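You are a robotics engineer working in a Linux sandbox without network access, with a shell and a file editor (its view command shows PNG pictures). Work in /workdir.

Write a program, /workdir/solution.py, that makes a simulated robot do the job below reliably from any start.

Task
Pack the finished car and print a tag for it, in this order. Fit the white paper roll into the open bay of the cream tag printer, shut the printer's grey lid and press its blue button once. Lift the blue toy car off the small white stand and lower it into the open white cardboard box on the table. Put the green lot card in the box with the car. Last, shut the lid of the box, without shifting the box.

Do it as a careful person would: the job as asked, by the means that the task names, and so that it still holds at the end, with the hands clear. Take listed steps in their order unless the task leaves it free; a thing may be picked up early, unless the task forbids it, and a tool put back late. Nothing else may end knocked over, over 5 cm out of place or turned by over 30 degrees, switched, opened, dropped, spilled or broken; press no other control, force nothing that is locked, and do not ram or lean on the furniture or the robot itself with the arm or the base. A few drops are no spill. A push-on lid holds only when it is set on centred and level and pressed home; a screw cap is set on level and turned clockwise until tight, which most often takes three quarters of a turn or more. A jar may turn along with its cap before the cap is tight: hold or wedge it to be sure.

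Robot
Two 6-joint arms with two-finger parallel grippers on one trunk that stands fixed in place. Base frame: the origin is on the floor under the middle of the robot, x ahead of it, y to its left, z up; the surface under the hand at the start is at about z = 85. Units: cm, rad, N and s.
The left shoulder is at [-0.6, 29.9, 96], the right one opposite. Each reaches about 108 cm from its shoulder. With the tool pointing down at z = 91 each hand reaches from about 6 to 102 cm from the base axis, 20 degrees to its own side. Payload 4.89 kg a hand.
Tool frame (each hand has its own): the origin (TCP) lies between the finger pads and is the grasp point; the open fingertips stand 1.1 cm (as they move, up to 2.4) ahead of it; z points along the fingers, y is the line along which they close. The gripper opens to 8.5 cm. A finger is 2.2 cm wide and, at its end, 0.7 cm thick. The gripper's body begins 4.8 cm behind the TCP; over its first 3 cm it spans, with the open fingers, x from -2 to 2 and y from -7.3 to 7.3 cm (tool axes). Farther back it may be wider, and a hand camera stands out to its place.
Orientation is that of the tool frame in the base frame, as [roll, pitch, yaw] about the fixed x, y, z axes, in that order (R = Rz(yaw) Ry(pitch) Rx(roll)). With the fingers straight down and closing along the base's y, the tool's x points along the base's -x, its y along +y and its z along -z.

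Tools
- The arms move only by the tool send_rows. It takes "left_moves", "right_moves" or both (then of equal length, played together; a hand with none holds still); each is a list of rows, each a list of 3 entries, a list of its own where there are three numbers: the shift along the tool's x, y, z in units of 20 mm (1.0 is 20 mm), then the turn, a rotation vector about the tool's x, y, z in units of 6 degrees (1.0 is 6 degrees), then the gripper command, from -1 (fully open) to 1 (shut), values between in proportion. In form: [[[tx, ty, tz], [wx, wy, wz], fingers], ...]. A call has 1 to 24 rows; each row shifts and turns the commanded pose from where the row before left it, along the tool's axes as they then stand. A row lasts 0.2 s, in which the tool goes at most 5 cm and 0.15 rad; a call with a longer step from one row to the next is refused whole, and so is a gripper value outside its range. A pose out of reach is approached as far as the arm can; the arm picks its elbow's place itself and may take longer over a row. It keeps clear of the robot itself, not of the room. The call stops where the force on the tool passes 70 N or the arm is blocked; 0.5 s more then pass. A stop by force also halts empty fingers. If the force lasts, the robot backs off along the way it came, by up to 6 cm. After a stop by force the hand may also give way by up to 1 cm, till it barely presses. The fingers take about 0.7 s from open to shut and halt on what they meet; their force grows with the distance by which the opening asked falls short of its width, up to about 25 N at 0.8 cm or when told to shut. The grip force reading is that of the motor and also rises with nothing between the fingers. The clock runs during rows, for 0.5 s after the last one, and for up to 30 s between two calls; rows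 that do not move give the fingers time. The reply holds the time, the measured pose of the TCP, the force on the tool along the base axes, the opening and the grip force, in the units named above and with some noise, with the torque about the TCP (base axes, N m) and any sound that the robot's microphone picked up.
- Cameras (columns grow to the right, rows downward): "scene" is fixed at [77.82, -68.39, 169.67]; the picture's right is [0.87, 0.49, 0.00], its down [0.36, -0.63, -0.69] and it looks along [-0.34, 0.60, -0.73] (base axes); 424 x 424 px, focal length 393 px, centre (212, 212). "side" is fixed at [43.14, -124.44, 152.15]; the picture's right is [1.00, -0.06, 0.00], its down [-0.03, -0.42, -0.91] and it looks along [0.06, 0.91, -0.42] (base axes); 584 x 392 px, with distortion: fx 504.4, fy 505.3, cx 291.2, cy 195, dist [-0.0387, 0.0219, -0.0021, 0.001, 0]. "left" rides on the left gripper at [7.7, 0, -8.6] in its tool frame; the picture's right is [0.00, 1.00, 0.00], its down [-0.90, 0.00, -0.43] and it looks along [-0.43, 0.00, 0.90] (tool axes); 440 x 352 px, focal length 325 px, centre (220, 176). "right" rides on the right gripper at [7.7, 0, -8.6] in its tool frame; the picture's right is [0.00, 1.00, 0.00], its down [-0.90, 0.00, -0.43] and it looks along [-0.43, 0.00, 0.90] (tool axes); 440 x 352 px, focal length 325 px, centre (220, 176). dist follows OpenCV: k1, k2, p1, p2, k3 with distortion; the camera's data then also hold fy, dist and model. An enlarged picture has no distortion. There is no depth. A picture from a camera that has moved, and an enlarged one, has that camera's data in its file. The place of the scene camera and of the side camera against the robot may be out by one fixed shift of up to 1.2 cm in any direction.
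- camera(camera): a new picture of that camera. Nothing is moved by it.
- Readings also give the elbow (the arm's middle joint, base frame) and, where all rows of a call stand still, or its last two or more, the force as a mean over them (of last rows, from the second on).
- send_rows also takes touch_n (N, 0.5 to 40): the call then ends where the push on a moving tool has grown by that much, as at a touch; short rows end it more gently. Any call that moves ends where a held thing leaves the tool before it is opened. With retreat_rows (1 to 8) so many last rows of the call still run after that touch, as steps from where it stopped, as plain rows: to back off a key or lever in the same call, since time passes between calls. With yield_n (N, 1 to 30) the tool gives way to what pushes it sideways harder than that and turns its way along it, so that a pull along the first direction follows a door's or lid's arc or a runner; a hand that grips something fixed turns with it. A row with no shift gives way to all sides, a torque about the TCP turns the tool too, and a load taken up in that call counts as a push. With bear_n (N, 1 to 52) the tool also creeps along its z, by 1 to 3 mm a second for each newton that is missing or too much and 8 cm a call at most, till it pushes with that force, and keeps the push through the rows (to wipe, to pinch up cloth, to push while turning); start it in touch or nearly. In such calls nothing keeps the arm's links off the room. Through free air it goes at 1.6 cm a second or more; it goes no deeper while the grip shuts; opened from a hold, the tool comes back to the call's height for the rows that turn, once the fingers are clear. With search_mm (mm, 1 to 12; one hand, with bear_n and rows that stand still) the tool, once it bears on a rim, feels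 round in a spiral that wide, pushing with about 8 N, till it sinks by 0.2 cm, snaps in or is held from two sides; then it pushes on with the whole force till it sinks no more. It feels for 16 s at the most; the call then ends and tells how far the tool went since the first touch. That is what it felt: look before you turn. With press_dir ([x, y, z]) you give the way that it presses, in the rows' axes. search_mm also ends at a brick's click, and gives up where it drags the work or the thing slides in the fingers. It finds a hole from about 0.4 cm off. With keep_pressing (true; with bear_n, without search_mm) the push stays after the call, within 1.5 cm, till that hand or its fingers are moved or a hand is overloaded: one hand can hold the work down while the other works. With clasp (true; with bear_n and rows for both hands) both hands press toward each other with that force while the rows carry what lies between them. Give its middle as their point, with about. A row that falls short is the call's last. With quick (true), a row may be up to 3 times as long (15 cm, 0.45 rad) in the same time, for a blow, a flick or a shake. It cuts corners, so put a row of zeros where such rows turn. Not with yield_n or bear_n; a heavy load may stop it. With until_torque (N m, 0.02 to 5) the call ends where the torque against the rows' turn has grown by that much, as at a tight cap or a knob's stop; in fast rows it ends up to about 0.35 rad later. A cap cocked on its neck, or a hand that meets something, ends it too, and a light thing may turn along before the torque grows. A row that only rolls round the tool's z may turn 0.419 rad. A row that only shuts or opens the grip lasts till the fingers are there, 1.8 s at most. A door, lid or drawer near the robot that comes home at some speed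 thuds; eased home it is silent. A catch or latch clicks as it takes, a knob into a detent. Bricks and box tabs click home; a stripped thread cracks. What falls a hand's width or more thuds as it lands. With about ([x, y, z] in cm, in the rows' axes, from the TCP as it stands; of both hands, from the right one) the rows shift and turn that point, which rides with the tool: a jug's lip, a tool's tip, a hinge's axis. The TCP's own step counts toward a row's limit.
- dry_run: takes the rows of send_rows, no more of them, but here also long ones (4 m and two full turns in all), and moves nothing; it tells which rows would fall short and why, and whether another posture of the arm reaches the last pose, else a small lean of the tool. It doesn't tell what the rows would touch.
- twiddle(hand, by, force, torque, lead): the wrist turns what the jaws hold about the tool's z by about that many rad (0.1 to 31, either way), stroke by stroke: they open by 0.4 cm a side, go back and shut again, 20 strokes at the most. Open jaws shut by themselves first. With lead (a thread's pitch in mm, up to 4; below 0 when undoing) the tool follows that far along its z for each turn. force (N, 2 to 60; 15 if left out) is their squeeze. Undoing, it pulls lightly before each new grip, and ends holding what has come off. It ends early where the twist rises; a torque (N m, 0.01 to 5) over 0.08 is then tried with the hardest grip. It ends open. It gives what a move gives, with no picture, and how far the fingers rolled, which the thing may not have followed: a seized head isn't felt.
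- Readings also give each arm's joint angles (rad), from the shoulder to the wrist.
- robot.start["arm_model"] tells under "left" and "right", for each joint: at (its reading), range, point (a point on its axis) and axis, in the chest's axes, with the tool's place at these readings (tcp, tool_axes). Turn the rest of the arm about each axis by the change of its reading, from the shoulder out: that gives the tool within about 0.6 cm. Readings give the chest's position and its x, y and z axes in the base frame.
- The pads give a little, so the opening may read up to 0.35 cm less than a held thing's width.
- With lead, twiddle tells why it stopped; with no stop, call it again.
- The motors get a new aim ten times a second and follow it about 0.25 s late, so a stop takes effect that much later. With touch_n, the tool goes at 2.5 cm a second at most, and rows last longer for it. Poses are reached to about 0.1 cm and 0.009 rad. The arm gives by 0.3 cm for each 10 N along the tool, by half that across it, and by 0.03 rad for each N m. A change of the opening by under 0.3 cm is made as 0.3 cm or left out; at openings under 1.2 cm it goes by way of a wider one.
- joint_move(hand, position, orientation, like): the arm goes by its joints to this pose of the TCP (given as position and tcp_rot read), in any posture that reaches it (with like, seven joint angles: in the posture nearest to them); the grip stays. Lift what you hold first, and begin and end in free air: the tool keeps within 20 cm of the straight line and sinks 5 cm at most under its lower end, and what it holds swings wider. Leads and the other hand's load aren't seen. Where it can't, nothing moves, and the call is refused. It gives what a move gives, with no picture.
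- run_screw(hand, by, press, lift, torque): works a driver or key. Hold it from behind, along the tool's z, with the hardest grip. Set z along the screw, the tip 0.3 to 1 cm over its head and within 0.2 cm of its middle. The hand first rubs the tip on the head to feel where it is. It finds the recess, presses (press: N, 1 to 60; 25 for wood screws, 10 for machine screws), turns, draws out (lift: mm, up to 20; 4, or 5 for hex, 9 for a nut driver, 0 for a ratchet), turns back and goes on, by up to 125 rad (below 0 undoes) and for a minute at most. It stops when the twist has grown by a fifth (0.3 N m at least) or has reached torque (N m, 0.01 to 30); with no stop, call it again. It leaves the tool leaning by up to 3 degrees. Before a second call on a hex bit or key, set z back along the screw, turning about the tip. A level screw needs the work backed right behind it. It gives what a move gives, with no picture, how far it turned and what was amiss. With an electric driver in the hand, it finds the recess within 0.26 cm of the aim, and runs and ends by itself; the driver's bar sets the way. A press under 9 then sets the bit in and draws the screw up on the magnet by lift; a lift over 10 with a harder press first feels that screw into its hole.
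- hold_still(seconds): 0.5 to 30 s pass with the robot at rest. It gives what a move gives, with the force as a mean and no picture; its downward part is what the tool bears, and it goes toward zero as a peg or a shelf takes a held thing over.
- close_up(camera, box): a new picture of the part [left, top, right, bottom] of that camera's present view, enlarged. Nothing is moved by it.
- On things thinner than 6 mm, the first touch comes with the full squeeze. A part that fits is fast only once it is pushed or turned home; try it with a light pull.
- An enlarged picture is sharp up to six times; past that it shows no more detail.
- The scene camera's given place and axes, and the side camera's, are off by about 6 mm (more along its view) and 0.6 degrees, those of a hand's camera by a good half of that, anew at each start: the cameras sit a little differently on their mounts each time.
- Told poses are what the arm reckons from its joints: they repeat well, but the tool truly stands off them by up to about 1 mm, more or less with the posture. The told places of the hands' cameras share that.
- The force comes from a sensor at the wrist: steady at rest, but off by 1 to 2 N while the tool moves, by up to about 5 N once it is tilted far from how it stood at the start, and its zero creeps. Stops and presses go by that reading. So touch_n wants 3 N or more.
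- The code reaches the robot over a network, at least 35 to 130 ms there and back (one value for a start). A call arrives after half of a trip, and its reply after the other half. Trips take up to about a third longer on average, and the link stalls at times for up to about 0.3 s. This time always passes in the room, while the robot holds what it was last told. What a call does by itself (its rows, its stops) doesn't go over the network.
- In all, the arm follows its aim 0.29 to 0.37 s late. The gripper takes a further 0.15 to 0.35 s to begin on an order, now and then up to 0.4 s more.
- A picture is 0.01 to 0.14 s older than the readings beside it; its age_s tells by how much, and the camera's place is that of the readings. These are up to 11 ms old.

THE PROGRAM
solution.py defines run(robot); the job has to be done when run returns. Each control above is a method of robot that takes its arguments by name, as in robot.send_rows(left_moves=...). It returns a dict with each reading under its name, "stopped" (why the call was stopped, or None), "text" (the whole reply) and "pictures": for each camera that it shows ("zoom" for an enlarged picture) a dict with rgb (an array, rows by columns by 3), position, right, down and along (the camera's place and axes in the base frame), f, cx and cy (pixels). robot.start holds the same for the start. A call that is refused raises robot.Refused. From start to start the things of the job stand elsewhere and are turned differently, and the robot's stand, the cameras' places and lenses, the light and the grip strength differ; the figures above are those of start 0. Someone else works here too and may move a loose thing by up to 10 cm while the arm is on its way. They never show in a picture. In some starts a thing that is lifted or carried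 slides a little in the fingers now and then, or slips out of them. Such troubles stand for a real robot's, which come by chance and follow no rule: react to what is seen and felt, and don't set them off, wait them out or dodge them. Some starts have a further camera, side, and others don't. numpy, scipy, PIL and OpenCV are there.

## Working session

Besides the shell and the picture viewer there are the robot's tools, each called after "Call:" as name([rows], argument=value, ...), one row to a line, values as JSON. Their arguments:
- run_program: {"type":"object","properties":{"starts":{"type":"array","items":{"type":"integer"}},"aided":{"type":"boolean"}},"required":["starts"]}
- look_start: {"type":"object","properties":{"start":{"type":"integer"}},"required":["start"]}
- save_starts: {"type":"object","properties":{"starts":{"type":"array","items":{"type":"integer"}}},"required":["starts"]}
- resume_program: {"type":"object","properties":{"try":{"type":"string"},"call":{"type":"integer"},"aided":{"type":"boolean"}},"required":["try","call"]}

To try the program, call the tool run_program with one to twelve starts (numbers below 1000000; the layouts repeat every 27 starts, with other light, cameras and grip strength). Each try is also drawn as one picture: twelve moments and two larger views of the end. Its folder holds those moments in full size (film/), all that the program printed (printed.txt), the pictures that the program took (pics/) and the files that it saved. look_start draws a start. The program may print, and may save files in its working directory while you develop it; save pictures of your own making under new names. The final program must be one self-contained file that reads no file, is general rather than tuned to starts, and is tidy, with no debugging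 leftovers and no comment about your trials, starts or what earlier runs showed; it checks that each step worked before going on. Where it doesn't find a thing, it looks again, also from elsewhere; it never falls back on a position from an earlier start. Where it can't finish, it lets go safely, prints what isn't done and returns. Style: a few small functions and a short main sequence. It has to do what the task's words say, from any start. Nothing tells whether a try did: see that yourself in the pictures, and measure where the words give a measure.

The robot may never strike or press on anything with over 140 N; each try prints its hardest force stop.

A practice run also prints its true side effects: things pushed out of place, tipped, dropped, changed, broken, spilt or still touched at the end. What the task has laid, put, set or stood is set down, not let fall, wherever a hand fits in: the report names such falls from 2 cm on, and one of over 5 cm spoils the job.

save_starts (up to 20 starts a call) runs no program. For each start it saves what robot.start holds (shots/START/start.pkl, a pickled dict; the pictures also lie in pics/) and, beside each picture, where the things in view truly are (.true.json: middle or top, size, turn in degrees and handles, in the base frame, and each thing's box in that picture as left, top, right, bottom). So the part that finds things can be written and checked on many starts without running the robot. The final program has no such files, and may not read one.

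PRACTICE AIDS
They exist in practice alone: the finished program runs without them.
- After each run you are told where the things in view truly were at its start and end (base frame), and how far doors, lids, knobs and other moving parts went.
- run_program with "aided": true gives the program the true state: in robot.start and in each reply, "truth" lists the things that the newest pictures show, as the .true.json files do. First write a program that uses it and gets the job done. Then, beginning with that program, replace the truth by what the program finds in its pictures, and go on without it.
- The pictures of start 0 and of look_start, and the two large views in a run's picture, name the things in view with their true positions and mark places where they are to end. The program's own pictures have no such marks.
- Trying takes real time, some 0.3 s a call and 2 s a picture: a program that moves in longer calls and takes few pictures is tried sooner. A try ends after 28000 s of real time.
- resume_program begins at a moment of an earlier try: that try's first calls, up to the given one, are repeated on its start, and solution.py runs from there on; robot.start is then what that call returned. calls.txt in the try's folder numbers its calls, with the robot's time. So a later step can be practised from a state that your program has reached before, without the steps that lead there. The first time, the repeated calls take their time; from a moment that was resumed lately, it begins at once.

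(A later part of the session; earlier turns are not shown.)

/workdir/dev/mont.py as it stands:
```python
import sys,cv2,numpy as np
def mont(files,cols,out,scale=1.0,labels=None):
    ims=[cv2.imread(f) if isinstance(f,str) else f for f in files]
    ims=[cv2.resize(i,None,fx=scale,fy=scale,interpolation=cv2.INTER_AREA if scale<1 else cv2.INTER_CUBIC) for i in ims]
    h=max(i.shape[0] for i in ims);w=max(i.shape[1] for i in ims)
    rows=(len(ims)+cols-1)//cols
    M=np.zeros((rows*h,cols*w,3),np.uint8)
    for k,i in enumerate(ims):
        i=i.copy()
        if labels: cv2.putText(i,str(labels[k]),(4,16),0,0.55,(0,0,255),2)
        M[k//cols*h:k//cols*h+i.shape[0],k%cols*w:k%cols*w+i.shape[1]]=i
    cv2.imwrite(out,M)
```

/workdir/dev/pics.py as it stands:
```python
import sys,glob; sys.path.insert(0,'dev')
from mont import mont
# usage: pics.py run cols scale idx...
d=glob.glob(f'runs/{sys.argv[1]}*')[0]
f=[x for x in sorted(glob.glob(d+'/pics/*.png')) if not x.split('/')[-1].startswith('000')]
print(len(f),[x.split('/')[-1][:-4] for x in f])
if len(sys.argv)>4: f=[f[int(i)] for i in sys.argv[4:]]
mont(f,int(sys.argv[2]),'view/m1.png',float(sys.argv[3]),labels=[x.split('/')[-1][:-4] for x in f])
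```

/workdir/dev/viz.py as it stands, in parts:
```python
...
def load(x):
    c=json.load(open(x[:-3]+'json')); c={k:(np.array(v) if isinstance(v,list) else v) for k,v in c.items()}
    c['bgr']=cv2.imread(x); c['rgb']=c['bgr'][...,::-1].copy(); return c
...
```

Call:
run_program(starts=[1,2,4,5,6,9,10,13,19,20,24,25], aided=true)

```text
start 1: the program ran to its end; ended at 46 s after 37 calls; force stops 0; side effects: none; picture: runs/010_start1/film.png
truly, at the start (base frame, cm): tag roll middle [36.9, -9.1, 88.0], turned 146.0 degrees; printer lid middle [89.1, -25.5, 98.4], turned to 80.0 degrees (shut 0.0, open 105.0); print button middle [77.5, -28.9, 93.5], slid to -0.0 (shut 0.0, open 0.3); toy car middle [58.7, 34.2, 91.5], turned -35.0 degrees; toy box middle [37.0, 11.1, 89.3], turned -1.0 degrees; lot card middle [38.9, -37.0, 91.7], turned -90.0 degrees; box lid middle [37.1, 17.7, 99.8], turned to 100.0 degrees (shut 0.0, open 150.0); direction switch middle [61.5, -11.5, 103.9], slid to -0.5 (shut -0.5, open 0.5); bonnet screw middle [56.8, 31.5, 92.3], turned -35.0 degrees; front left wheel middle [58.9, 28.1, 89.7], turned to 0.0 degrees (shut 0.0, open 360.0); front right wheel middle [52.9, 32.3, 89.7], turned to 0.0 degrees (shut 0.0, open 360.0); car roof middle [56.0, 16.4, 85.3], turned -80.0 degrees; car roof middle [59.7, 35.6, 94.1], turned -35.0 degrees; start button middle [61.9, 6.5, 88.7], slid to -0.0 (shut 0.0, open 0.3); roof screw middle [60.1, 36.2, 94.2], turned -35.0 degrees; cordless screwdriver middle [63.5, -11.5, 97.5], turned -90.0 degrees
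truly, at the end (base frame, cm): tag roll middle [36.9, -9.1, 88.0], turned 146.0 degrees; printer lid middle [89.1, -25.5, 98.4], turned to 80.0 degrees (shut 0.0, open 105.0); print button middle [77.5, -28.9, 93.5], slid to -0.0 (shut 0.0, open 0.3); toy car middle [58.7, 34.2, 91.5], turned -35.0 degrees; toy box middle [37.0, 11.1, 89.3], turned -1.0 degrees; lot card middle [38.9, -37.0, 91.7], turned -90.0 degrees; box lid middle [37.1, 17.7, 99.8], turned to 100.0 degrees (shut 0.0, open 150.0); car roof middle [59.7, 35.6, 94.1], turned -35.0 degrees; roof screw middle [60.1, 36.2, 94.2], turned -35.0 degrees; bonnet screw middle [56.8, 31.5, 92.3], turned -35.0 degrees; front right wheel middle [52.9, 32.3, 89.7], turned to 0.0 degrees (shut 0.0, open 360.0); front left wheel middle [58.9, 28.1, 89.7], turned to 0.0 degrees (shut 0.0, open 360.0); rear left wheel middle [64.6, 36.3, 89.7], turned to 0.0 degrees (shut 0.0, open 360.0); car roof middle [56.0, 16.4, 85.3], turned -80.0 degrees; start button middle [61.9, 6.5, 88.7], slid to -0.0 (shut 0.0, open 0.3); tape measure middle [39.0, -37.0, 88.3], turned -90.0 degrees
truly, parts that move: printer lid turns from 0 (shut) to 105 (open) degrees: 80 at the start, 80 to 80 on the way, 80 at the end; print button slides from 0 (shut) to 3 (open) mm: -0 at the start, -0 to -0 on the way, -0 at the end; box lid turns from 0 (shut) to 150 (open) degrees: 100 at the start, 100 to 100 on the way, 100 at the end; direction switch slides from -5 (shut) to 5 (open) mm: -5 at the start, -5 to -5 on the way, -5 at the end; front left wheel turns from 0 (shut) to 360 (open) degrees: 0 at the start, 0 to 0 on the way, 0 at the end; front right wheel turns from 0 (shut) to 360 (open) degrees: 0 at the start, 0 to 0 on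 the way, 0 at the end; start button slides from 0 (shut) to 3 (open) mm: -0 at the start, -0 to -0 on the way, -0 at the end; rear left wheel turns from 0 (shut) to 360 (open) degrees: 0 at the start, 0 to 0 on the way, 0 at the end

start 2: the program ran to its end; ended at 44 s after 37 calls; force stops 0; side effects: none; picture: runs/010_start2/film.png
truly, at the start (base frame, cm): tag roll middle [45.8, -23.6, 88.0], turned -66.0 degrees; printer lid middle [94.1, -30.5, 98.4], turned to 80.0 degrees (shut 0.0, open 105.0); print button middle [82.5, -33.9, 93.5], slid to -0.0 (shut 0.0, open 0.3); toy car middle [63.7, 29.2, 91.5], turned -35.0 degrees; toy box middle [41.8, -1.9, 89.3], turned 177.0 degrees; lot card middle [44.0, -42.0, 91.7], turned -90.0 degrees; box lid middle [41.5, -8.5, 99.8], turned to 100.0 degrees (shut 0.0, open 150.0); tape measure middle [44.0, -42.0, 88.3], turned -90.0 degrees; cordless screwdriver middle [68.5, -16.5, 97.5], turned -90.0 degrees; spare wheel middle [60.7, -30.3, 86.0], turned -47.0 degrees; spare wheel middle [60.8, -26.5, 86.0], turned -82.0 degrees; parts tray middle [62.5, -29.5, 86.8], turned -88.0 degrees; spare wheel middle [64.1, -32.2, 86.0], turned -71.0 degrees; front right wheel middle [57.9, 27.3, 89.7], turned to 0.0 degrees (shut 0.0, open 360.0); spare wheel middle [64.3, -28.1, 86.0], turned -58.0 degrees; car roof middle [61.0, 11.5, 85.3], turned -80.0 degrees
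truly, at the end (base frame, cm): tag roll middle [45.8, -23.6, 88.0], turned -66.0 degrees; printer lid middle [94.1, -30.5, 98.4], turned to 80.0 degrees (shut 0.0, open 105.0); print button middle [82.5, -33.9, 93.5], slid to -0.0 (shut 0.0, open 0.3); toy car middle [63.7, 29.2, 91.5], turned -35.0 degrees; toy box middle [41.8, -1.9, 89.3], turned 177.0 degrees; lot card middle [44.0, -42.0, 91.7], turned -90.0 degrees; box lid middle [41.5, -8.5, 99.8], turned to 100.0 degrees (shut 0.0, open 150.0); car roof middle [64.7, 30.6, 94.1], turned -35.0 degrees; roof screw middle [65.1, 31.2, 94.2], turned -35.0 degrees; bonnet screw middle [61.8, 26.5, 92.3], turned -35.0 degrees; front right wheel middle [57.9, 27.3, 89.7], turned to 0.0 degrees (shut 0.0, open 360.0); front left wheel middle [63.9, 23.1, 89.7], turned to 0.0 degrees (shut 0.0, open 360.0); rear left wheel middle [69.6, 31.3, 89.7], turned to 0.0 degrees (shut 0.0, open 360.0); car roof middle [61.0, 11.5, 85.3], turned -80.0 degrees; start button middle [66.9, 1.5, 88.7], slid to -0.0 (shut 0.0, open 0.3); tape measure middle [44.0, -42.0, 88.3], turned -90.0 degrees
truly, parts that move: printer lid turns from 0 (shut) to 105 (open) degrees: 80 at the start, 80 to 80 on the way, 80 at the end; print button slides from 0 (shut) to 3 (open) mm: -0 at the start, -0 to -0 on the way, -0 at the end; box lid turns from 0 (shut) to 150 (open) degrees: 100 at the start, 100 to 100 on the way, 100 at the end; front right wheel turns from 0 (shut) to 360 (open) degrees: 0 at the start, 0 to 0 on the way, 0 at the end; rear left wheel turns from 0 (shut) to 360 (open) degrees: 0 at the start, 0 to 0 on the way, 0 at the end; front left wheel turns from 0 (shut) to 360 (open) degrees: 0 at the start, 0 to 0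 on the way, 0 at the end; rear right wheel turns from 0 (shut) to 360 (open) degrees: 0 at the start, 0 to 0 on the way, 0 at the end; direction switch slides from -5 (shut) to 5 (open) mm: -5 at the start, -5 to -5 on the way, -5 at the end

start 4: the program ran to its end; ended at 43 s after 37 calls; force stops 0; side effects: none; picture: runs/010_start4/film.png
truly, at the start (base frame, cm): tag roll middle [46.9, -21.1, 88.0], turned 140.0 degrees; printer lid middle [89.1, -25.5, 98.4], turned to 80.0 degrees (shut 0.0, open 105.0); print button middle [77.5, -28.9, 93.5], slid to -0.0 (shut 0.0, open 0.3); toy car middle [58.7, 34.2, 91.5], turned -35.0 degrees; toy box middle [48.0, 3.7, 89.3], turned 171.0 degrees; lot card middle [39.0, -37.0, 91.7], turned -90.0 degrees; box lid middle [46.9, -2.8, 99.8], turned to 100.0 degrees (shut 0.0, open 150.0); cordless screwdriver middle [63.5, -11.5, 97.5], turned -90.0 degrees; tape measure middle [39.0, -37.0, 88.3], turned -90.0 degrees; spare wheel middle [59.1, -27.2, 86.0], turned -71.0 degrees; spare wheel middle [55.7, -25.3, 86.0], turned -47.0 degrees; parts tray middle [57.5, -24.5, 86.8], turned -88.0 degrees; spare wheel middle [59.3, -23.1, 86.0], turned -58.0 degrees; spare wheel middle [55.8, -21.5, 86.0], turned -82.0 degrees; bench scale tare button middle [54.9, -54.0, 86.9], slid to -0.0 (shut 0.0, open 0.2); bench scale middle [63.5, -48.5, 85.9], turned -90.0 degrees
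truly, at the end (base frame, cm): tag roll middle [46.9, -21.1, 88.0], turned 140.0 degrees; printer lid middle [89.1, -25.5, 98.4], turned to 80.0 degrees (shut 0.0, open 105.0); print button middle [77.5, -28.9, 93.5], slid to -0.0 (shut 0.0, open 0.3); toy car middle [58.7, 34.2, 91.5], turned -35.0 degrees; toy box middle [48.0, 3.7, 89.3], turned 171.0 degrees; lot card middle [39.0, -37.0, 91.7], turned -90.0 degrees; box lid middle [46.9, -2.8, 99.8], turned to 100.0 degrees (shut 0.0, open 150.0); car roof middle [59.7, 35.6, 94.1], turned -35.0 degrees; roof screw middle [60.1, 36.2, 94.2], turned -35.0 degrees; bonnet screw middle [56.8, 31.5, 92.3], turned -35.0 degrees; front right wheel middle [52.9, 32.3, 89.7], turned to 0.0 degrees (shut 0.0, open 360.0); front left wheel middle [58.9, 28.1, 89.7], turned to 0.0 degrees (shut 0.0, open 360.0); rear right wheel middle [58.6, 40.5, 89.7], turned to 0.0 degrees (shut 0.0, open 360.0); rear left wheel middle [64.6, 36.3, 89.7], turned to 0.0 degrees (shut 0.0, open 360.0); car roof middle [56.0, 16.5, 85.3], turned -80.0 degrees; tape measure middle [39.0, -37.0, 88.3], turned -90.0 degrees
truly, parts that move: printer lid turns from 0 (shut) to 105 (open) degrees: 80 at the start, 80 to 80 on the way, 80 at the end; print button slides from 0 (shut) to 3 (open) mm: -0 at the start, -0 to -0 on the way, -0 at the end; box lid turns from 0 (shut) to 150 (open) degrees: 100 at the start, 100 to 100 on the way, 100 at the end; bench scale tare button slides from 0 (shut) to 2 (open) mm: -0 at the start, -0 to -0 on the way, -0 at the end; front right wheel turns from 0 (shut) to 360 (open) degrees: 0 at the start, 0 to 0 on the way, 0 at the end; front left wheel turns from 0 (shut) to 360 (open) degrees: 0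 at the start, 0 to 0 on the way, 0 at the end; direction switch slides from -5 (shut) to 5 (open) mm: -5 at the start, -5 to -5 on the way, -5 at the end; rear right wheel turns from 0 (shut) to 360 (open) degrees: 0 at the start, 0 to 0 on the way, 0 at the end

start 5: the program ran to its end; ended at 50 s after 37 calls; force stops 0; side effects: none; picture: runs/010_start5/film.png
truly, at the start (base frame, cm): tag roll middle [49.1, -25.5, 88.0], turned -140.0 degrees; printer roll bay top [89.4, -25.5, 86.4], turned -90.0 degrees; printer lid middle [94.1, -25.5, 98.4], turned to 80.0 degrees (shut 0.0, open 105.0); print button middle [82.5, -28.9, 93.5], slid to -0.0 (shut 0.0, open 0.3); toy car middle [63.7, 34.2, 91.5], turned -35.0 degrees; toy box middle [46.9, -5.5, 89.3], turned -87.0 degrees; lot card middle [43.9, -37.0, 91.7], turned -90.0 degrees; box lid middle [53.5, -5.2, 99.8], turned to 100.0 degrees (shut 0.0, open 150.0); direction switch middle [66.5, -11.5, 103.9], slid to -0.5 (shut -0.5, open 0.5); tape measure middle [44.0, -37.0, 88.3], turned -90.0 degrees; cordless screwdriver middle [68.5, -11.5, 97.5], turned -90.0 degrees; spare wheel middle [60.7, -25.3, 86.0], turned -47.0 degrees; parts tray middle [62.5, -24.5, 86.8], turned -88.0 degrees; spare wheel middle [64.1, -27.2, 86.0], turned -71.0 degrees; spare wheel middle [60.8, -21.5, 86.0], turned -82.0 degrees; spare wheel middle [64.3, -23.1, 86.0], turned -58.0 degrees
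truly, at the end (base frame, cm): tag roll middle [49.1, -25.5, 88.0], turned -140.0 degrees; printer roll bay top [89.4, -25.5, 86.4], turned -90.0 degrees; printer lid middle [94.1, -25.5, 98.4], turned to 80.0 degrees (shut 0.0, open 105.0); print button middle [82.5, -28.9, 93.5], slid to -0.0 (shut 0.0, open 0.3); toy car middle [63.7, 34.2, 91.5], turned -35.0 degrees; toy box middle [46.9, -5.5, 89.3], turned -87.0 degrees; lot card middle [43.9, -37.0, 91.7], turned -90.0 degrees; box lid middle [53.5, -5.2, 99.8], turned to 100.0 degrees (shut 0.0, open 150.0); car roof middle [64.7, 35.6, 94.1], turned -35.0 degrees; roof screw middle [65.1, 36.2, 94.2], turned -35.0 degrees; bonnet screw middle [61.8, 31.5, 92.3], turned -35.0 degrees; front right wheel middle [57.9, 32.3, 89.7], turned to 0.0 degrees (shut 0.0, open 360.0); front left wheel middle [63.9, 28.1, 89.7], turned to 0.0 degrees (shut 0.0, open 360.0); rear left wheel middle [69.6, 36.3, 89.7], turned to 0.0 degrees (shut 0.0, open 360.0); car roof middle [61.0, 16.4, 85.3], turned -80.0 degrees; start button middle [66.9, 6.5, 88.7], slid to -0.0 (shut 0.0, open 0.3)
truly, parts that move: printer lid turns from 0 (shut) to 105 (open) degrees: 80 at the start, 80 to 80 on the way, 80 at the end; print button slides from 0 (shut) to 3 (open) mm: -0 at the start, -0 to -0 on the way, -0 at the end; box lid turns from 0 (shut) to 150 (open) degrees: 100 at the start, 100 to 100 on the way, 100 at the end; direction switch slides from -5 (shut) to 5 (open) mm: -5 at the start, -5 to -5 on the way, -5 at the end; front right wheel turns from 0 (shut) to 360 (open) degrees: 0 at the start, 0 to 0 on the way, 0 at the end; front left wheel turns from 0 (shut) to 360 (open) degrees: 0 at the start, 0 to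 0 on the way, 0 at the end; lamp switch turns from -12 (shut) to 12 (open) degrees: -12 at the start, -12 to -12 on the way, -12 at the end; bench scale tare button slides from 0 (shut) to 2 (open) mm: -0 at the start, -0 to -0 on the way, -0 at the end

start 6: the program ran to its end; ended at 45 s after 37 calls; force stops 0; side effects: none; picture: runs/010_start6/film.png
truly, at the start (base frame, cm): tag roll middle [50.1, -13.1, 88.0], turned 118.0 degrees; printer lid middle [94.1, -20.5, 98.4], turned to 80.0 degrees (shut 0.0, open 105.0); print button middle [82.5, -23.9, 93.5], slid to -0.0 (shut 0.0, open 0.3); toy car middle [63.7, 39.2, 91.5], turned -35.0 degrees; toy box middle [43.6, 7.7, 89.3], turned 110.0 degrees; lot card middle [44.0, -32.0, 91.7], turned -90.0 degrees; box lid middle [37.4, 5.4, 99.8], turned to 100.0 degrees (shut 0.0, open 150.0); direction switch middle [66.6, -6.5, 103.9], slid to -0.5 (shut -0.5, open 0.5); tape measure middle [44.0, -32.0, 88.3], turned -90.0 degrees
truly, at the end (base frame, cm): tag roll middle [50.1, -13.1, 88.0], turned 118.0 degrees; printer lid middle [94.1, -20.5, 98.4], turned to 80.0 degrees (shut 0.0, open 105.0); print button middle [82.5, -23.9, 93.5], slid to -0.0 (shut 0.0, open 0.3); toy car middle [63.7, 39.2, 91.5], turned -35.0 degrees; toy box middle [43.6, 7.7, 89.3], turned 110.0 degrees; lot card middle [44.0, -32.0, 91.7], turned -90.0 degrees; box lid middle [37.4, 5.4, 99.8], turned to 100.0 degrees (shut 0.0, open 150.0); car roof middle [64.7, 40.6, 94.1], turned -35.0 degrees; roof screw middle [65.1, 41.2, 94.2], turned -35.0 degrees; bonnet screw middle [61.8, 36.5, 92.3], turned -35.0 degrees; front right wheel middle [57.9, 37.3, 89.7], turned to 0.0 degrees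 (shut 0.0, open 360.0); front left wheel middle [63.9, 33.1, 89.7], turned to 0.0 degrees (shut 0.0, open 360.0); rear left wheel middle [69.6, 41.3, 89.7], turned to 0.0 degrees (shut 0.0, open 360.0); car roof middle [61.0, 21.5, 85.3], turned -80.0 degrees; start button middle [66.9, 11.5, 88.7], slid to -0.0 (shut 0.0, open 0.3); first test roller middle [77.3, 8.5, 89.4], turned to 0.0 degrees (shut 0.0, open 360.0)
truly, parts that move: printer lid turns from 0 (shut) to 105 (open) degrees: 80 at the start, 80 to 80 on the way, 80 at the end; print button slides from 0 (shut) to 3 (open) mm: -0 at the start, -0 to -0 on the way, -0 at the end; box lid turns from 0 (shut) to 150 (open) degrees: 100 at the start, 100 to 100 on the way, 100 at the end; direction switch slides from -5 (shut) to 5 (open) mm: -5 at the start, -5 to -5 on the way, -5 at the end; front left wheel turns from 0 (shut) to 360 (open) degrees: 0 at the start, 0 to 0 on the way, 0 at the end; front right wheel turns from 0 (shut) to 360 (open) degrees: 0 at the start, 0 to 0 on the way, 0 at the end; rear left wheel turns from 0 (shut) to 360 (open) degrees: 0 at the start, 0 to 0 on the way, 0 at the end; rear right wheel turns from 0 (shut) to 360 (open) degrees: 0 at the start, 0 to 0 on the way, 0 at the end

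start 9: the program ran to its end; ended at 44 s after 37 calls; force stops 0; side effects: none; picture: runs/010_start9/film.png
truly, at the start (base frame, cm): tag roll middle [49.7, -21.3, 88.0], turned 158.0 degrees; printer lid middle [94.1, -20.5, 98.4], turned to 80.0 degrees (shut 0.0, open 105.0); print button middle [82.5, -23.9, 93.5], slid to -0.0 (shut 0.0, open 0.3); toy car middle [63.7, 39.2, 91.5], turned -35.0 degrees; toy box middle [46.2, -1.7, 89.3], turned -89.0 degrees; lot card middle [43.9, -32.0, 91.7], turned -90.0 degrees; box lid middle [52.8, -1.6, 99.8], turned to 100.0 degrees (shut 0.0, open 150.0); direction switch middle [66.5, -6.5, 103.9], slid to -0.5 (shut -0.5, open 0.5); tape measure middle [44.0, -32.0, 88.3], turned -90.0 degrees; cordless screwdriver middle [68.5, -6.5, 97.5], turned -90.0 degrees; spare wheel middle [60.7, -20.3, 86.0], turned -47.0 degrees; parts tray middle [62.5, -19.5, 86.8], turned -88.0 degrees; spare wheel middle [64.1, -22.2, 86.0], turned -71.0 degrees; spare wheel middle [60.8, -16.5, 86.0], turned -82.0 degrees; spare wheel middle [64.3, -18.1, 86.0], turned -58.0 degrees; parts tray middle [58.2, -5.0, 86.2], turned -92.0 degrees
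truly, at the end (base frame, cm): tag roll middle [49.7, -21.3, 88.0], turned 158.0 degrees; printer lid middle [94.1, -20.5, 98.4], turned to 80.0 degrees (shut 0.0, open 105.0); print button middle [82.5, -23.9, 93.5], slid to -0.0 (shut 0.0, open 0.3); toy car middle [63.7, 39.2, 91.5], turned -35.0 degrees; toy box middle [46.2, -1.7, 89.3], turned -89.0 degrees; lot card middle [43.9, -32.0, 91.7], turned -90.0 degrees; box lid middle [52.8, -1.6, 99.8], turned to 100.0 degrees (shut 0.0, open 150.0); car roof middle [64.7, 40.6, 94.1], turned -35.0 degrees; roof screw middle [65.1, 41.2, 94.2], turned -35.0 degrees; bonnet screw middle [61.8, 36.5, 92.3], turned -35.0 degrees; front right wheel middle [57.9, 37.3, 89.7], turned to 0.0 degrees (shut 0.0, open 360.0); rear right wheel middle [63.6, 45.5, 89.7], turned to 0.0 degrees (shut 0.0, open 360.0); front left wheel middle [63.9, 33.1, 89.7], turned to 0.0 degrees (shut 0.0, open 360.0); car roof middle [61.0, 21.4, 85.3], turned -80.0 degrees; start button middle [66.9, 11.5, 88.7], slid to -0.0 (shut 0.0, open 0.3); first test roller middle [77.3, 8.5, 89.4], turned to 0.0 degrees (shut 0.0, open 360.0)
truly, parts that move: printer lid turns from 0 (shut) to 105 (open) degrees: 80 at the start, 80 to 80 on the way, 80 at the end; print button slides from 0 (shut) to 3 (open) mm: -0 at the start, -0 to -0 on the way, -0 at the end; box lid turns from 0 (shut) to 150 (open) degrees: 100 at the start, 100 to 100 on the way, 100 at the end; direction switch slides from -5 (shut) to 5 (open) mm: -5 at the start, -5 to -5 on the way, -5 at the end; front left wheel turns from 0 (shut) to 360 (open) degrees: 0 at the start, 0 to 0 on the way, 0 at the end; front right wheel turns from 0 (shut) to 360 (open) degrees: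 0 at the start, 0 to 0 on the way, 0 at the end; bench scale tare button slides from 0 (shut) to 2 (open) mm: -0 at the start, -0 to -0 on the way, -0 at the end; rear right wheel turns from 0 (shut) to 360 (open) degrees: 0 at the start, 0 to 0 on the way, 0 at the end

start 10: the program ran to its end; ended at 44 s after 37 calls; force stops 0; side effects: none; picture: runs/010_start10/film.png
truly, at the start (base frame, cm): tag roll middle [41.0, -30.2, 88.0], turned -112.0 degrees; printer roll bay top [89.4, -30.5, 86.4], turned -90.0 degrees; printer lid middle [94.1, -30.5, 98.4], turned to 80.0 degrees (shut 0.0, open 105.0); print button middle [82.5, -33.9, 93.5], slid to -0.0 (shut 0.0, open 0.3); toy car middle [63.7, 29.2, 91.5], turned -35.0 degrees; toy box middle [41.4, 2.6, 89.3], turned 1.0 degrees; lot card middle [43.9, -42.0, 91.7], turned -90.0 degrees; box lid middle [41.3, 9.2, 99.8], turned to 100.0 degrees (shut 0.0, open 150.0); direction switch middle [66.5, -16.5, 103.9], slid to -0.5 (shut -0.5, open 0.5); tape measure middle [44.0, -42.0, 88.3], turned -90.0 degrees; cordless screwdriver middle [68.5, -16.5, 97.5], turned -90.0 degrees; spare wheel middle [60.7, -30.3, 86.0], turned -47.0 degrees; parts tray middle [62.5, -29.5, 86.8], turned -88.0 degrees; spare wheel middle [64.1, -32.2, 86.0], turned -71.0 degrees; spare wheel middle [60.8, -26.5, 86.0], turned -82.0 degrees; spare wheel middle [64.3, -28.1, 86.0], turned -58.0 degrees
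truly, at the end (base frame, cm): tag roll middle [41.0, -30.2, 88.0], turned -112.0 degrees; printer roll bay top [89.4, -30.5, 86.4], turned -90.0 degrees; printer lid middle [94.1, -30.5, 98.4], turned to 80.0 degrees (shut 0.0, open 105.0); print button middle [82.5, -33.9, 93.5], slid to -0.0 (shut 0.0, open 0.3); toy car middle [63.7, 29.2, 91.5], turned -35.0 degrees; toy box middle [41.4, 2.6, 89.3], turned 1.0 degrees; lot card middle [43.9, -42.0, 91.7], turned -90.0 degrees; box lid middle [41.3, 9.2, 99.8], turned to 100.0 degrees (shut 0.0, open 150.0); car roof middle [64.7, 30.6, 94.1], turned -35.0 degrees; roof screw middle [65.1, 31.2, 94.2], turned -35.0 degrees; bonnet screw middle [61.8, 26.5, 92.3], turned -35.0 degrees; front right wheel middle [57.9, 27.3, 89.7], turned to 0.0 degrees (shut 0.0, open 360.0); front left wheel middle [63.9, 23.1, 89.7], turned to 0.0 degrees (shut 0.0, open 360.0); rear left wheel middle [69.6, 31.3, 89.7], turned to 0.0 degrees (shut 0.0, open 360.0); car roof middle [61.0, 11.4, 85.3], turned -80.0 degrees; start button middle [66.9, 1.5, 88.7], slid to -0.0 (shut 0.0, open 0.3)
truly, parts that move: printer lid turns from 0 (shut) to 105 (open) degrees: 80 at the start, 80 to 80 on the way, 80 at the end; print button slides from 0 (shut) to 3 (open) mm: -0 at the start, -0 to -0 on the way, -0 at the end; box lid turns from 0 (shut) to 150 (open) degrees: 100 at the start, 100 to 100 on the way, 100 at the end; direction switch slides from -5 (shut) to 5 (open) mm: -5 at the start, -5 to -5 on the way, -5 at the end; rear left wheel turns from 0 (shut) to 360 (open) degrees: 0 at the start, 0 to 0 on the way, 0 at the end; front left wheel turns from 0 (shut) to 360 (open) degrees: 0 at the start, 0 to 0 on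 the way, 0 at the end; rear right wheel turns from 0 (shut) to 360 (open) degrees: 0 at the start, 0 to 0 on the way, 0 at the end; front right wheel turns from 0 (shut) to 360 (open) degrees: 0 at the start, 0 to 0 on the way, 0 at the end

start 13: the program ran to its end; ended at 47 s after 37 calls; force stops 0; side effects: none; picture: runs/010_start13/film.png
truly, at the start (base frame, cm): tag roll middle [44.2, -6.0, 88.0], turned 7.0 degrees; printer lid middle [89.1, -30.5, 98.4], turned to 80.0 degrees (shut 0.0, open 105.0); print button middle [77.5, -33.9, 93.5], slid to -0.0 (shut 0.0, open 0.3); toy car middle [58.7, 29.2, 91.5], turned -35.0 degrees; toy box middle [38.5, 21.0, 89.3], turned 127.0 degrees; lot card middle [39.0, -42.0, 91.7], turned -90.0 degrees; box lid middle [33.2, 17.1, 99.8], turned to 100.0 degrees (shut 0.0, open 150.0); direction switch middle [61.6, -16.5, 103.9], slid to -0.5 (shut -0.5, open 0.5); cordless screwdriver middle [63.5, -16.5, 97.5], turned -90.0 degrees; bonnet screw middle [56.8, 26.5, 92.3], turned -35.0 degrees; car roof middle [56.0, 11.5, 85.3], turned -80.0 degrees; front right wheel middle [52.9, 27.3, 89.7], turned to 0.0 degrees (shut 0.0, open 360.0); start button middle [61.9, 1.5, 88.7], slid to -0.0 (shut 0.0, open 0.3); car roof middle [59.7, 30.6, 94.1], turned -35.0 degrees; roof screw middle [60.1, 31.2, 94.2], turned -35.0 degrees; stop button middle [61.9, -4.5, 88.7], slid to -0.0 (shut 0.0, open 0.3)
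truly, at the end (base frame, cm): tag roll middle [44.2, -6.0, 88.0], turned 7.0 degrees; printer lid middle [89.1, -30.5, 98.4], turned to 80.0 degrees (shut 0.0, open 105.0); print button middle [77.5, -33.9, 93.5], slid to -0.0 (shut 0.0, open 0.3); toy car middle [58.7, 29.2, 91.5], turned -35.0 degrees; toy box middle [38.5, 21.0, 89.3], turned 127.0 degrees; lot card middle [39.0, -42.0, 91.7], turned -90.0 degrees; box lid middle [33.2, 17.1, 99.8], turned to 100.0 degrees (shut 0.0, open 150.0); car roof middle [59.7, 30.6, 94.1], turned -35.0 degrees; roof screw middle [60.1, 31.2, 94.2], turned -35.0 degrees; bonnet screw middle [56.8, 26.5, 92.3], turned -35.0 degrees; front right wheel middle [52.9, 27.3, 89.7], turned to 0.0 degrees (shut 0.0, open 360.0); front left wheel middle [58.9, 23.1, 89.7], turned to 0.0 degrees (shut 0.0, open 360.0); rear right wheel middle [58.6, 35.5, 89.7], turned to 0.0 degrees (shut 0.0, open 360.0); car roof middle [56.0, 11.5, 85.3], turned -80.0 degrees; start button middle [61.9, 1.5, 88.7], slid to -0.0 (shut 0.0, open 0.3); tape measure middle [39.0, -42.0, 88.3], turned -90.0 degrees
truly, parts that move: printer lid turns from 0 (shut) to 105 (open) degrees: 80 at the start, 80 to 80 on the way, 80 at the end; print button slides from 0 (shut) to 3 (open) mm: -0 at the start, -0 to -0 on the way, -0 at the end; box lid turns from 0 (shut) to 150 (open) degrees: 100 at the start, 100 to 100 on the way, 100 at the end; direction switch slides from -5 (shut) to 5 (open) mm: -5 at the start, -5 to -5 on the way, -5 at the end; front right wheel turns from 0 (shut) to 360 (open) degrees: 0 at the start, 0 to 0 on the way, 0 at the end; start button slides from 0 (shut) to 3 (open) mm: -0 at the start, -0 to -0 on the way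, -0 at the end; stop button slides from 0 (shut) to 3 (open) mm: -0 at the start, -0 to -0 on the way, -0 at the end; rear right wheel turns from 0 (shut) to 360 (open) degrees: 0 at the start, 0 to 0 on the way, 0 at the end

start 19: the program ran to its end; ended at 44 s after 37 calls; force stops 0; side effects: none; picture: runs/010_start19/film.png
truly, at the start (base frame, cm): tag roll middle [33.5, -13.9, 88.0], turned 159.0 degrees; printer lid middle [89.1, -25.5, 98.4], turned to 80.0 degrees (shut 0.0, open 105.0); print button middle [77.5, -28.9, 93.5], slid to -0.0 (shut 0.0, open 0.3); toy car middle [58.7, 34.2, 91.5], turned -35.0 degrees; toy box middle [39.7, 9.0, 89.3], turned 46.0 degrees; lot card middle [38.9, -37.0, 91.7], turned -90.0 degrees; box lid middle [34.9, 13.6, 99.8], turned to 100.0 degrees (shut 0.0, open 150.0); direction switch middle [61.5, -11.5, 103.9], slid to -0.5 (shut -0.5, open 0.5); cordless screwdriver middle [63.5, -11.5, 97.5], turned -90.0 degrees; spare wheel middle [55.7, -25.3, 86.0], turned -47.0 degrees; tape measure middle [39.0, -37.0, 88.3], turned -90.0 degrees; parts tray middle [57.5, -24.5, 86.8], turned -88.0 degrees; spare wheel middle [55.8, -21.5, 86.0], turned -82.0 degrees; spare wheel middle [59.1, -27.2, 86.0], turned -71.0 degrees; spare wheel middle [59.3, -23.1, 86.0], turned -58.0 degrees; spare screw middle [53.0, -10.6, 85.8], turned -130.0 degrees
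truly, at the end (base frame, cm): tag roll middle [33.5, -13.9, 88.0], turned 159.0 degrees; printer lid middle [89.1, -25.5, 98.4], turned to 80.0 degrees (shut 0.0, open 105.0); print button middle [77.5, -28.9, 93.5], slid to -0.0 (shut 0.0, open 0.3); toy car middle [58.7, 34.2, 91.5], turned -35.0 degrees; toy box middle [39.7, 9.0, 89.3], turned 46.0 degrees; lot card middle [38.9, -37.0, 91.7], turned -90.0 degrees; box lid middle [34.9, 13.6, 99.8], turned to 100.0 degrees (shut 0.0, open 150.0); car roof middle [59.7, 35.6, 94.1], turned -35.0 degrees; roof screw middle [60.1, 36.2, 94.2], turned -35.0 degrees; bonnet screw middle [56.8, 31.5, 92.3], turned -35.0 degrees; front right wheel middle [52.9, 32.3, 89.7], turned to 0.0 degrees (shut 0.0, open 360.0); front left wheel middle [58.9, 28.1, 89.7], turned to 0.0 degrees (shut 0.0, open 360.0); rear left wheel middle [64.6, 36.3, 89.7], turned to 0.0 degrees (shut 0.0, open 360.0); car roof middle [56.0, 16.4, 85.3], turned -80.0 degrees; start button middle [61.9, 6.5, 88.7], slid to -0.0 (shut 0.0, open 0.3); tape measure middle [39.0, -37.0, 88.3], turned -90.0 degrees
truly, parts that move: printer lid turns from 0 (shut) to 105 (open) degrees: 80 at the start, 80 to 80 on the way, 80 at the end; print button slides from 0 (shut) to 3 (open) mm: -0 at the start, -0 to -0 on the way, -0 at the end; box lid turns from 0 (shut) to 150 (open) degrees: 100 at the start, 100 to 100 on the way, 100 at the end; direction switch slides from -5 (shut) to 5 (open) mm: -5 at the start, -5 to -5 on the way, -5 at the end; front right wheel turns from 0 (shut) to 360 (open) degrees: 0 at the start, 0 to 0 on the way, 0 at the end; front left wheel turns from 0 (shut) to 360 (open) degrees: 0 at the start, 0 to 0 on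 the way, 0 at the end; rear left wheel turns from 0 (shut) to 360 (open) degrees: 0 at the start, 0 to 0 on the way, 0 at the end; lamp switch turns from -12 (shut) to 12 (open) degrees: -12 at the start, -12 to -12 on the way, -12 at the end

start 20: the program ran to its end; ended at 42 s after 37 calls; force stops 0; side effects: none; picture: runs/010_start20/film.png
truly, at the start (base frame, cm): tag roll middle [47.7, -19.6, 88.0], turned 33.0 degrees; printer lid middle [89.1, -20.5, 98.4], turned to 80.0 degrees (shut 0.0, open 105.0); print button middle [77.5, -23.9, 93.5], slid to -0.0 (shut 0.0, open 0.3); toy car middle [58.7, 39.2, 91.5], turned -35.0 degrees; toy box middle [41.3, 14.9, 89.3], turned 87.0 degrees; lot card middle [39.0, -32.0, 91.7], turned -90.0 degrees; box lid middle [34.9, 15.2, 99.8], turned to 98.6 degrees (shut 0.0, open 150.0); bonnet screw middle [56.8, 36.5, 92.3], turned -35.0 degrees; car roof middle [59.7, 40.6, 94.1], turned -35.0 degrees; roof screw middle [60.1, 41.2, 94.2], turned -35.0 degrees; front left wheel middle [58.9, 33.1, 89.7], turned to 0.0 degrees (shut 0.0, open 360.0); cordless screwdriver middle [63.5, -6.5, 97.5], turned -90.0 degrees; front right wheel middle [52.9, 37.3, 89.7], turned to 0.0 degrees (shut 0.0, open 360.0); tape measure middle [39.0, -32.0, 88.3], turned -90.0 degrees; car roof middle [56.0, 21.5, 85.3], turned -80.0 degrees; start button middle [61.9, 11.5, 88.7], slid to -0.0 (shut 0.0, open 0.3)
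truly, at the end (base frame, cm): tag roll middle [47.7, -19.6, 88.0], turned 33.0 degrees; printer lid middle [89.1, -20.5, 98.4], turned to 80.0 degrees (shut 0.0, open 105.0); print button middle [77.5, -23.9, 93.5], slid to -0.0 (shut 0.0, open 0.3); toy car middle [58.7, 39.2, 91.5], turned -35.0 degrees; toy box middle [41.3, 14.9, 89.3], turned 87.0 degrees; lot card middle [39.0, -32.0, 91.7], turned -90.0 degrees; box lid middle [34.9, 15.2, 99.8], turned to 98.6 degrees (shut 0.0, open 150.0); car roof middle [59.7, 40.6, 94.1], turned -35.0 degrees; roof screw middle [60.1, 41.2, 94.2], turned -35.0 degrees; bonnet screw middle [56.8, 36.5, 92.3], turned -35.0 degrees; front right wheel middle [52.9, 37.3, 89.7], turned to 0.0 degrees (shut 0.0, open 360.0); front left wheel middle [58.9, 33.1, 89.7], turned to 0.0 degrees (shut 0.0, open 360.0); rear left wheel middle [64.6, 41.3, 89.7], turned to 0.0 degrees (shut 0.0, open 360.0); car roof middle [56.0, 21.5, 85.3], turned -80.0 degrees; start button middle [61.9, 11.5, 88.7], slid to -0.0 (shut 0.0, open 0.3); first test roller middle [72.3, 8.5, 89.4], turned to 0.0 degrees (shut 0.0, open 360.0)
truly, parts that move: printer lid turns from 0 (shut) to 105 (open) degrees: 80 at the start, 80 to 80 on the way, 80 at the end; print button slides from 0 (shut) to 3 (open) mm: -0 at the start, -0 to -0 on the way, -0 at the end; box lid turns from 0 (shut) to 150 (open) degrees: 98.6 at the start, 98.6 to 98.6 on the way, 98.6 at the end; front left wheel turns from 0 (shut) to 360 (open) degrees: 0 at the start, 0 to 0 on the way, 0 at the end; front right wheel turns from 0 (shut) to 360 (open) degrees: 0 at the start, 0 to 0 on the way, 0 at the end; start button slides from 0 (shut) to 3 (open) mm: -0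 at the start, -0 to -0 on the way, -0 at the end; bench scale tare button slides from 0 (shut) to 2 (open) mm: -0 at the start, -0 to -0 on the way, -0 at the end; direction switch slides from -5 (shut) to 5 (open) mm: -5 at the start, -5 to -5 on the way, -5 at the end

start 24: the program ran to its end; ended at 44 s after 37 calls; force stops 0; side effects: none; picture: runs/010_start24/film.png
truly, at the start (base frame, cm): tag roll middle [39.4, -13.5, 88.0], turned 17.0 degrees; printer lid middle [89.1, -30.5, 98.4], turned to 80.0 degrees (shut 0.0, open 105.0); print button middle [77.5, -33.9, 93.5], slid to -0.0 (shut 0.0, open 0.3); toy car middle [58.7, 29.2, 91.5], turned -35.0 degrees; toy box middle [35.5, 2.8, 89.3], turned 71.0 degrees; lot card middle [39.0, -42.0, 91.7], turned -90.0 degrees; box lid middle [29.3, 5.0, 99.8], turned to 100.0 degrees (shut 0.0, open 150.0); start button middle [61.9, 1.5, 88.7], slid to -0.0 (shut 0.0, open 0.3); car roof middle [56.0, 11.5, 85.3], turned -80.0 degrees; stop button middle [61.9, -4.5, 88.7], slid to -0.0 (shut 0.0, open 0.3); cordless screwdriver middle [63.5, -16.5, 97.5], turned -90.0 degrees; bonnet screw middle [56.8, 26.5, 92.3], turned -35.0 degrees; front left wheel middle [58.9, 23.1, 89.7], turned to 0.0 degrees (shut 0.0, open 360.0); tape measure middle [39.0, -42.0, 88.3], turned -90.0 degrees; front right wheel middle [52.9, 27.3, 89.7], turned to 0.0 degrees (shut 0.0, open 360.0); spare screw middle [52.0, -12.6, 85.8], turned 10.0 degrees
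truly, at the end (base frame, cm): tag roll middle [39.4, -13.5, 88.0], turned 17.0 degrees; printer lid middle [89.1, -30.5, 98.4], turned to 80.0 degrees (shut 0.0, open 105.0); print button middle [77.5, -33.9, 93.5], slid to -0.0 (shut 0.0, open 0.3); toy car middle [58.7, 29.2, 91.5], turned -35.0 degrees; toy box middle [35.5, 2.8, 89.3], turned 71.0 degrees; lot card middle [39.0, -42.0, 91.7], turned -90.0 degrees; box lid middle [29.3, 5.0, 99.8], turned to 100.0 degrees (shut 0.0, open 150.0); car roof middle [59.7, 30.6, 94.1], turned -35.0 degrees; roof screw middle [60.1, 31.2, 94.2], turned -35.0 degrees; bonnet screw middle [56.8, 26.5, 92.3], turned -35.0 degrees; front left wheel middle [58.9, 23.1, 89.7], turned to 0.0 degrees (shut 0.0, open 360.0); front right wheel middle [52.9, 27.3, 89.7], turned to 0.0 degrees (shut 0.0, open 360.0); rear left wheel middle [64.6, 31.3, 89.7], turned to 0.0 degrees (shut 0.0, open 360.0); rear right wheel middle [58.6, 35.5, 89.7], turned to 0.0 degrees (shut 0.0, open 360.0); car roof middle [56.0, 11.5, 85.3], turned -80.0 degrees; start button middle [61.9, 1.5, 88.7], slid to -0.0 (shut 0.0, open 0.3)
truly, parts that move: printer lid turns from 0 (shut) to 105 (open) degrees: 80 at the start, 80 to 80 on the way, 80 at the end; print button slides from 0 (shut) to 3 (open) mm: -0 at the start, -0 to -0 on the way, -0 at the end; box lid turns from 0 (shut) to 150 (open) degrees: 100 at the start, 100 to 100 on the way, 100 at the end; start button slides from 0 (shut) to 3 (open) mm: -0 at the start, -0 to -0 on the way, -0 at the end; stop button slides from 0 (shut) to 3 (open) mm: -0 at the start, -0 to -0 on the way, -0 at the end; front left wheel turns from 0 (shut) to 360 (open) degrees: 0 at the start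, 0 to 0 on the way, 0 at the end; front right wheel turns from 0 (shut) to 360 (open) degrees: 0 at the start, 0 to 0 on the way, 0 at the end; direction switch slides from -5 (shut) to 5 (open) mm: -5 at the start, -5 to -5 on the way, -5 at the end

start 25: the program ran to its end; ended at 47 s after 37 calls; force stops 0; side effects: none; picture: runs/010_start25/film.png
truly, at the start (base frame, cm): tag roll middle [42.5, -9.9, 88.0], turned -11.0 degrees; printer lid middle [89.1, -20.5, 98.4], turned to 80.0 degrees (shut 0.0, open 105.0); print button middle [77.5, -23.9, 93.5], slid to -0.0 (shut 0.0, open 0.3); toy car middle [58.7, 39.2, 91.5], turned -35.0 degrees; toy box middle [42.0, 28.8, 89.3], turned -80.0 degrees; lot card middle [38.9, -32.0, 91.7], turned -90.0 degrees; box lid middle [48.5, 30.0, 99.8], turned to 100.0 degrees (shut 0.0, open 150.0); direction switch middle [61.5, -6.5, 103.9], slid to -0.5 (shut -0.5, open 0.5); cordless screwdriver middle [63.5, -6.5, 97.5], turned -90.0 degrees; bonnet screw middle [56.8, 36.5, 92.3], turned -35.0 degrees; car roof middle [59.7, 40.6, 94.1], turned -35.0 degrees; roof screw middle [60.1, 41.2, 94.2], turned -35.0 degrees; front right wheel middle [52.9, 37.3, 89.7], turned to 0.0 degrees (shut 0.0, open 360.0); front left wheel middle [58.9, 33.1, 89.7], turned to 0.0 degrees (shut 0.0, open 360.0); spare wheel middle [55.7, -20.3, 86.0], turned -47.0 degrees; tape measure middle [39.0, -32.0, 88.3], turned -90.0 degrees
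truly, at the end (base frame, cm): tag roll middle [42.5, -9.9, 88.0], turned -11.0 degrees; printer lid middle [89.1, -20.5, 98.4], turned to 80.0 degrees (shut 0.0, open 105.0); print button middle [77.5, -23.9, 93.5], slid to -0.0 (shut 0.0, open 0.3); toy car middle [58.7, 39.2, 91.5], turned -35.0 degrees; toy box middle [42.0, 28.8, 89.3], turned -80.0 degrees; lot card middle [38.9, -32.0, 91.7], turned -90.0 degrees; box lid middle [48.5, 30.0, 99.8], turned to 100.0 degrees (shut 0.0, open 150.0); car roof middle [59.7, 40.6, 94.1], turned -35.0 degrees; roof screw middle [60.1, 41.2, 94.2], turned -35.0 degrees; bonnet screw middle [56.8, 36.5, 92.3], turned -35.0 degrees; front right wheel middle [52.9, 37.3, 89.7], turned to 0.0 degrees (shut 0.0, open 360.0); front left wheel middle [58.9, 33.1, 89.7], turned to 0.0 degrees (shut 0.0, open 360.0); rear right wheel middle [58.6, 45.5, 89.7], turned to 0.0 degrees (shut 0.0, open 360.0); rear left wheel middle [64.6, 41.3, 89.7], turned to 0.0 degrees (shut 0.0, open 360.0); car roof middle [56.0, 21.4, 85.3], turned -80.0 degrees; start button middle [61.9, 11.5, 88.7], slid to -0.0 (shut 0.0, open 0.3)
truly, parts that move: printer lid turns from 0 (shut) to 105 (open) degrees: 80 at the start, 80 to 80 on the way, 80 at the end; print button slides from 0 (shut) to 3 (open) mm: -0 at the start, -0 to -0 on the way, -0 at the end; box lid turns from 0 (shut) to 150 (open) degrees: 100 at the start, 100 to 100 on the way, 100 at the end; direction switch slides from -5 (shut) to 5 (open) mm: -5 at the start, -5 to -5 on the way, -5 at the end; front right wheel turns from 0 (shut) to 360 (open) degrees: 0 at the start, 0 to 0 on the way, 0 at the end; front left wheel turns from 0 (shut) to 360 (open) degrees: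 0 at the start, 0 to 0 on the way, 0 at the end; start button slides from 0 (shut) to 3 (open) mm: -0 at the start, -0 to -0 on the way, -0 at the end; rear right wheel turns from 0 (shut) to 360 (open) degrees: 0 at the start, 0 to 0 on the way, 0 at the end
```

```bash
cd /workdir
ls runs/010_start1; python3 - <<'E'
import sys,pickle; sys.path.insert(0,'dev')
from mont import mont
ims=[];lab=[]
for s in (5,13):
    d=pickle.load(open(f'runs/010_start{s}/rec.pkl','rb'))
    for l in d['log'][2:]:
        if l['tag'] in('roll',) : continue
        ims.append(l['pic']['rgb'][...,::-1].copy()); lab.append(l['tag'])
mont(ims,5,'view/m1.png',0.75,lab)
import glob
print(set(tuple(sorted(pickle.load(open(f,'rb'))['pictures'][c].keys())) for f in glob.glob('shots/*/start.pkl') for c in('left','right')))
E
```

```text
calls.txt
film
film.png
pics
printed.txt
rec.pkl
solution.py
{('age_s', 'along', 'cx', 'cy', 'down', 'f', 'position', 'rgb', 'right')}
```

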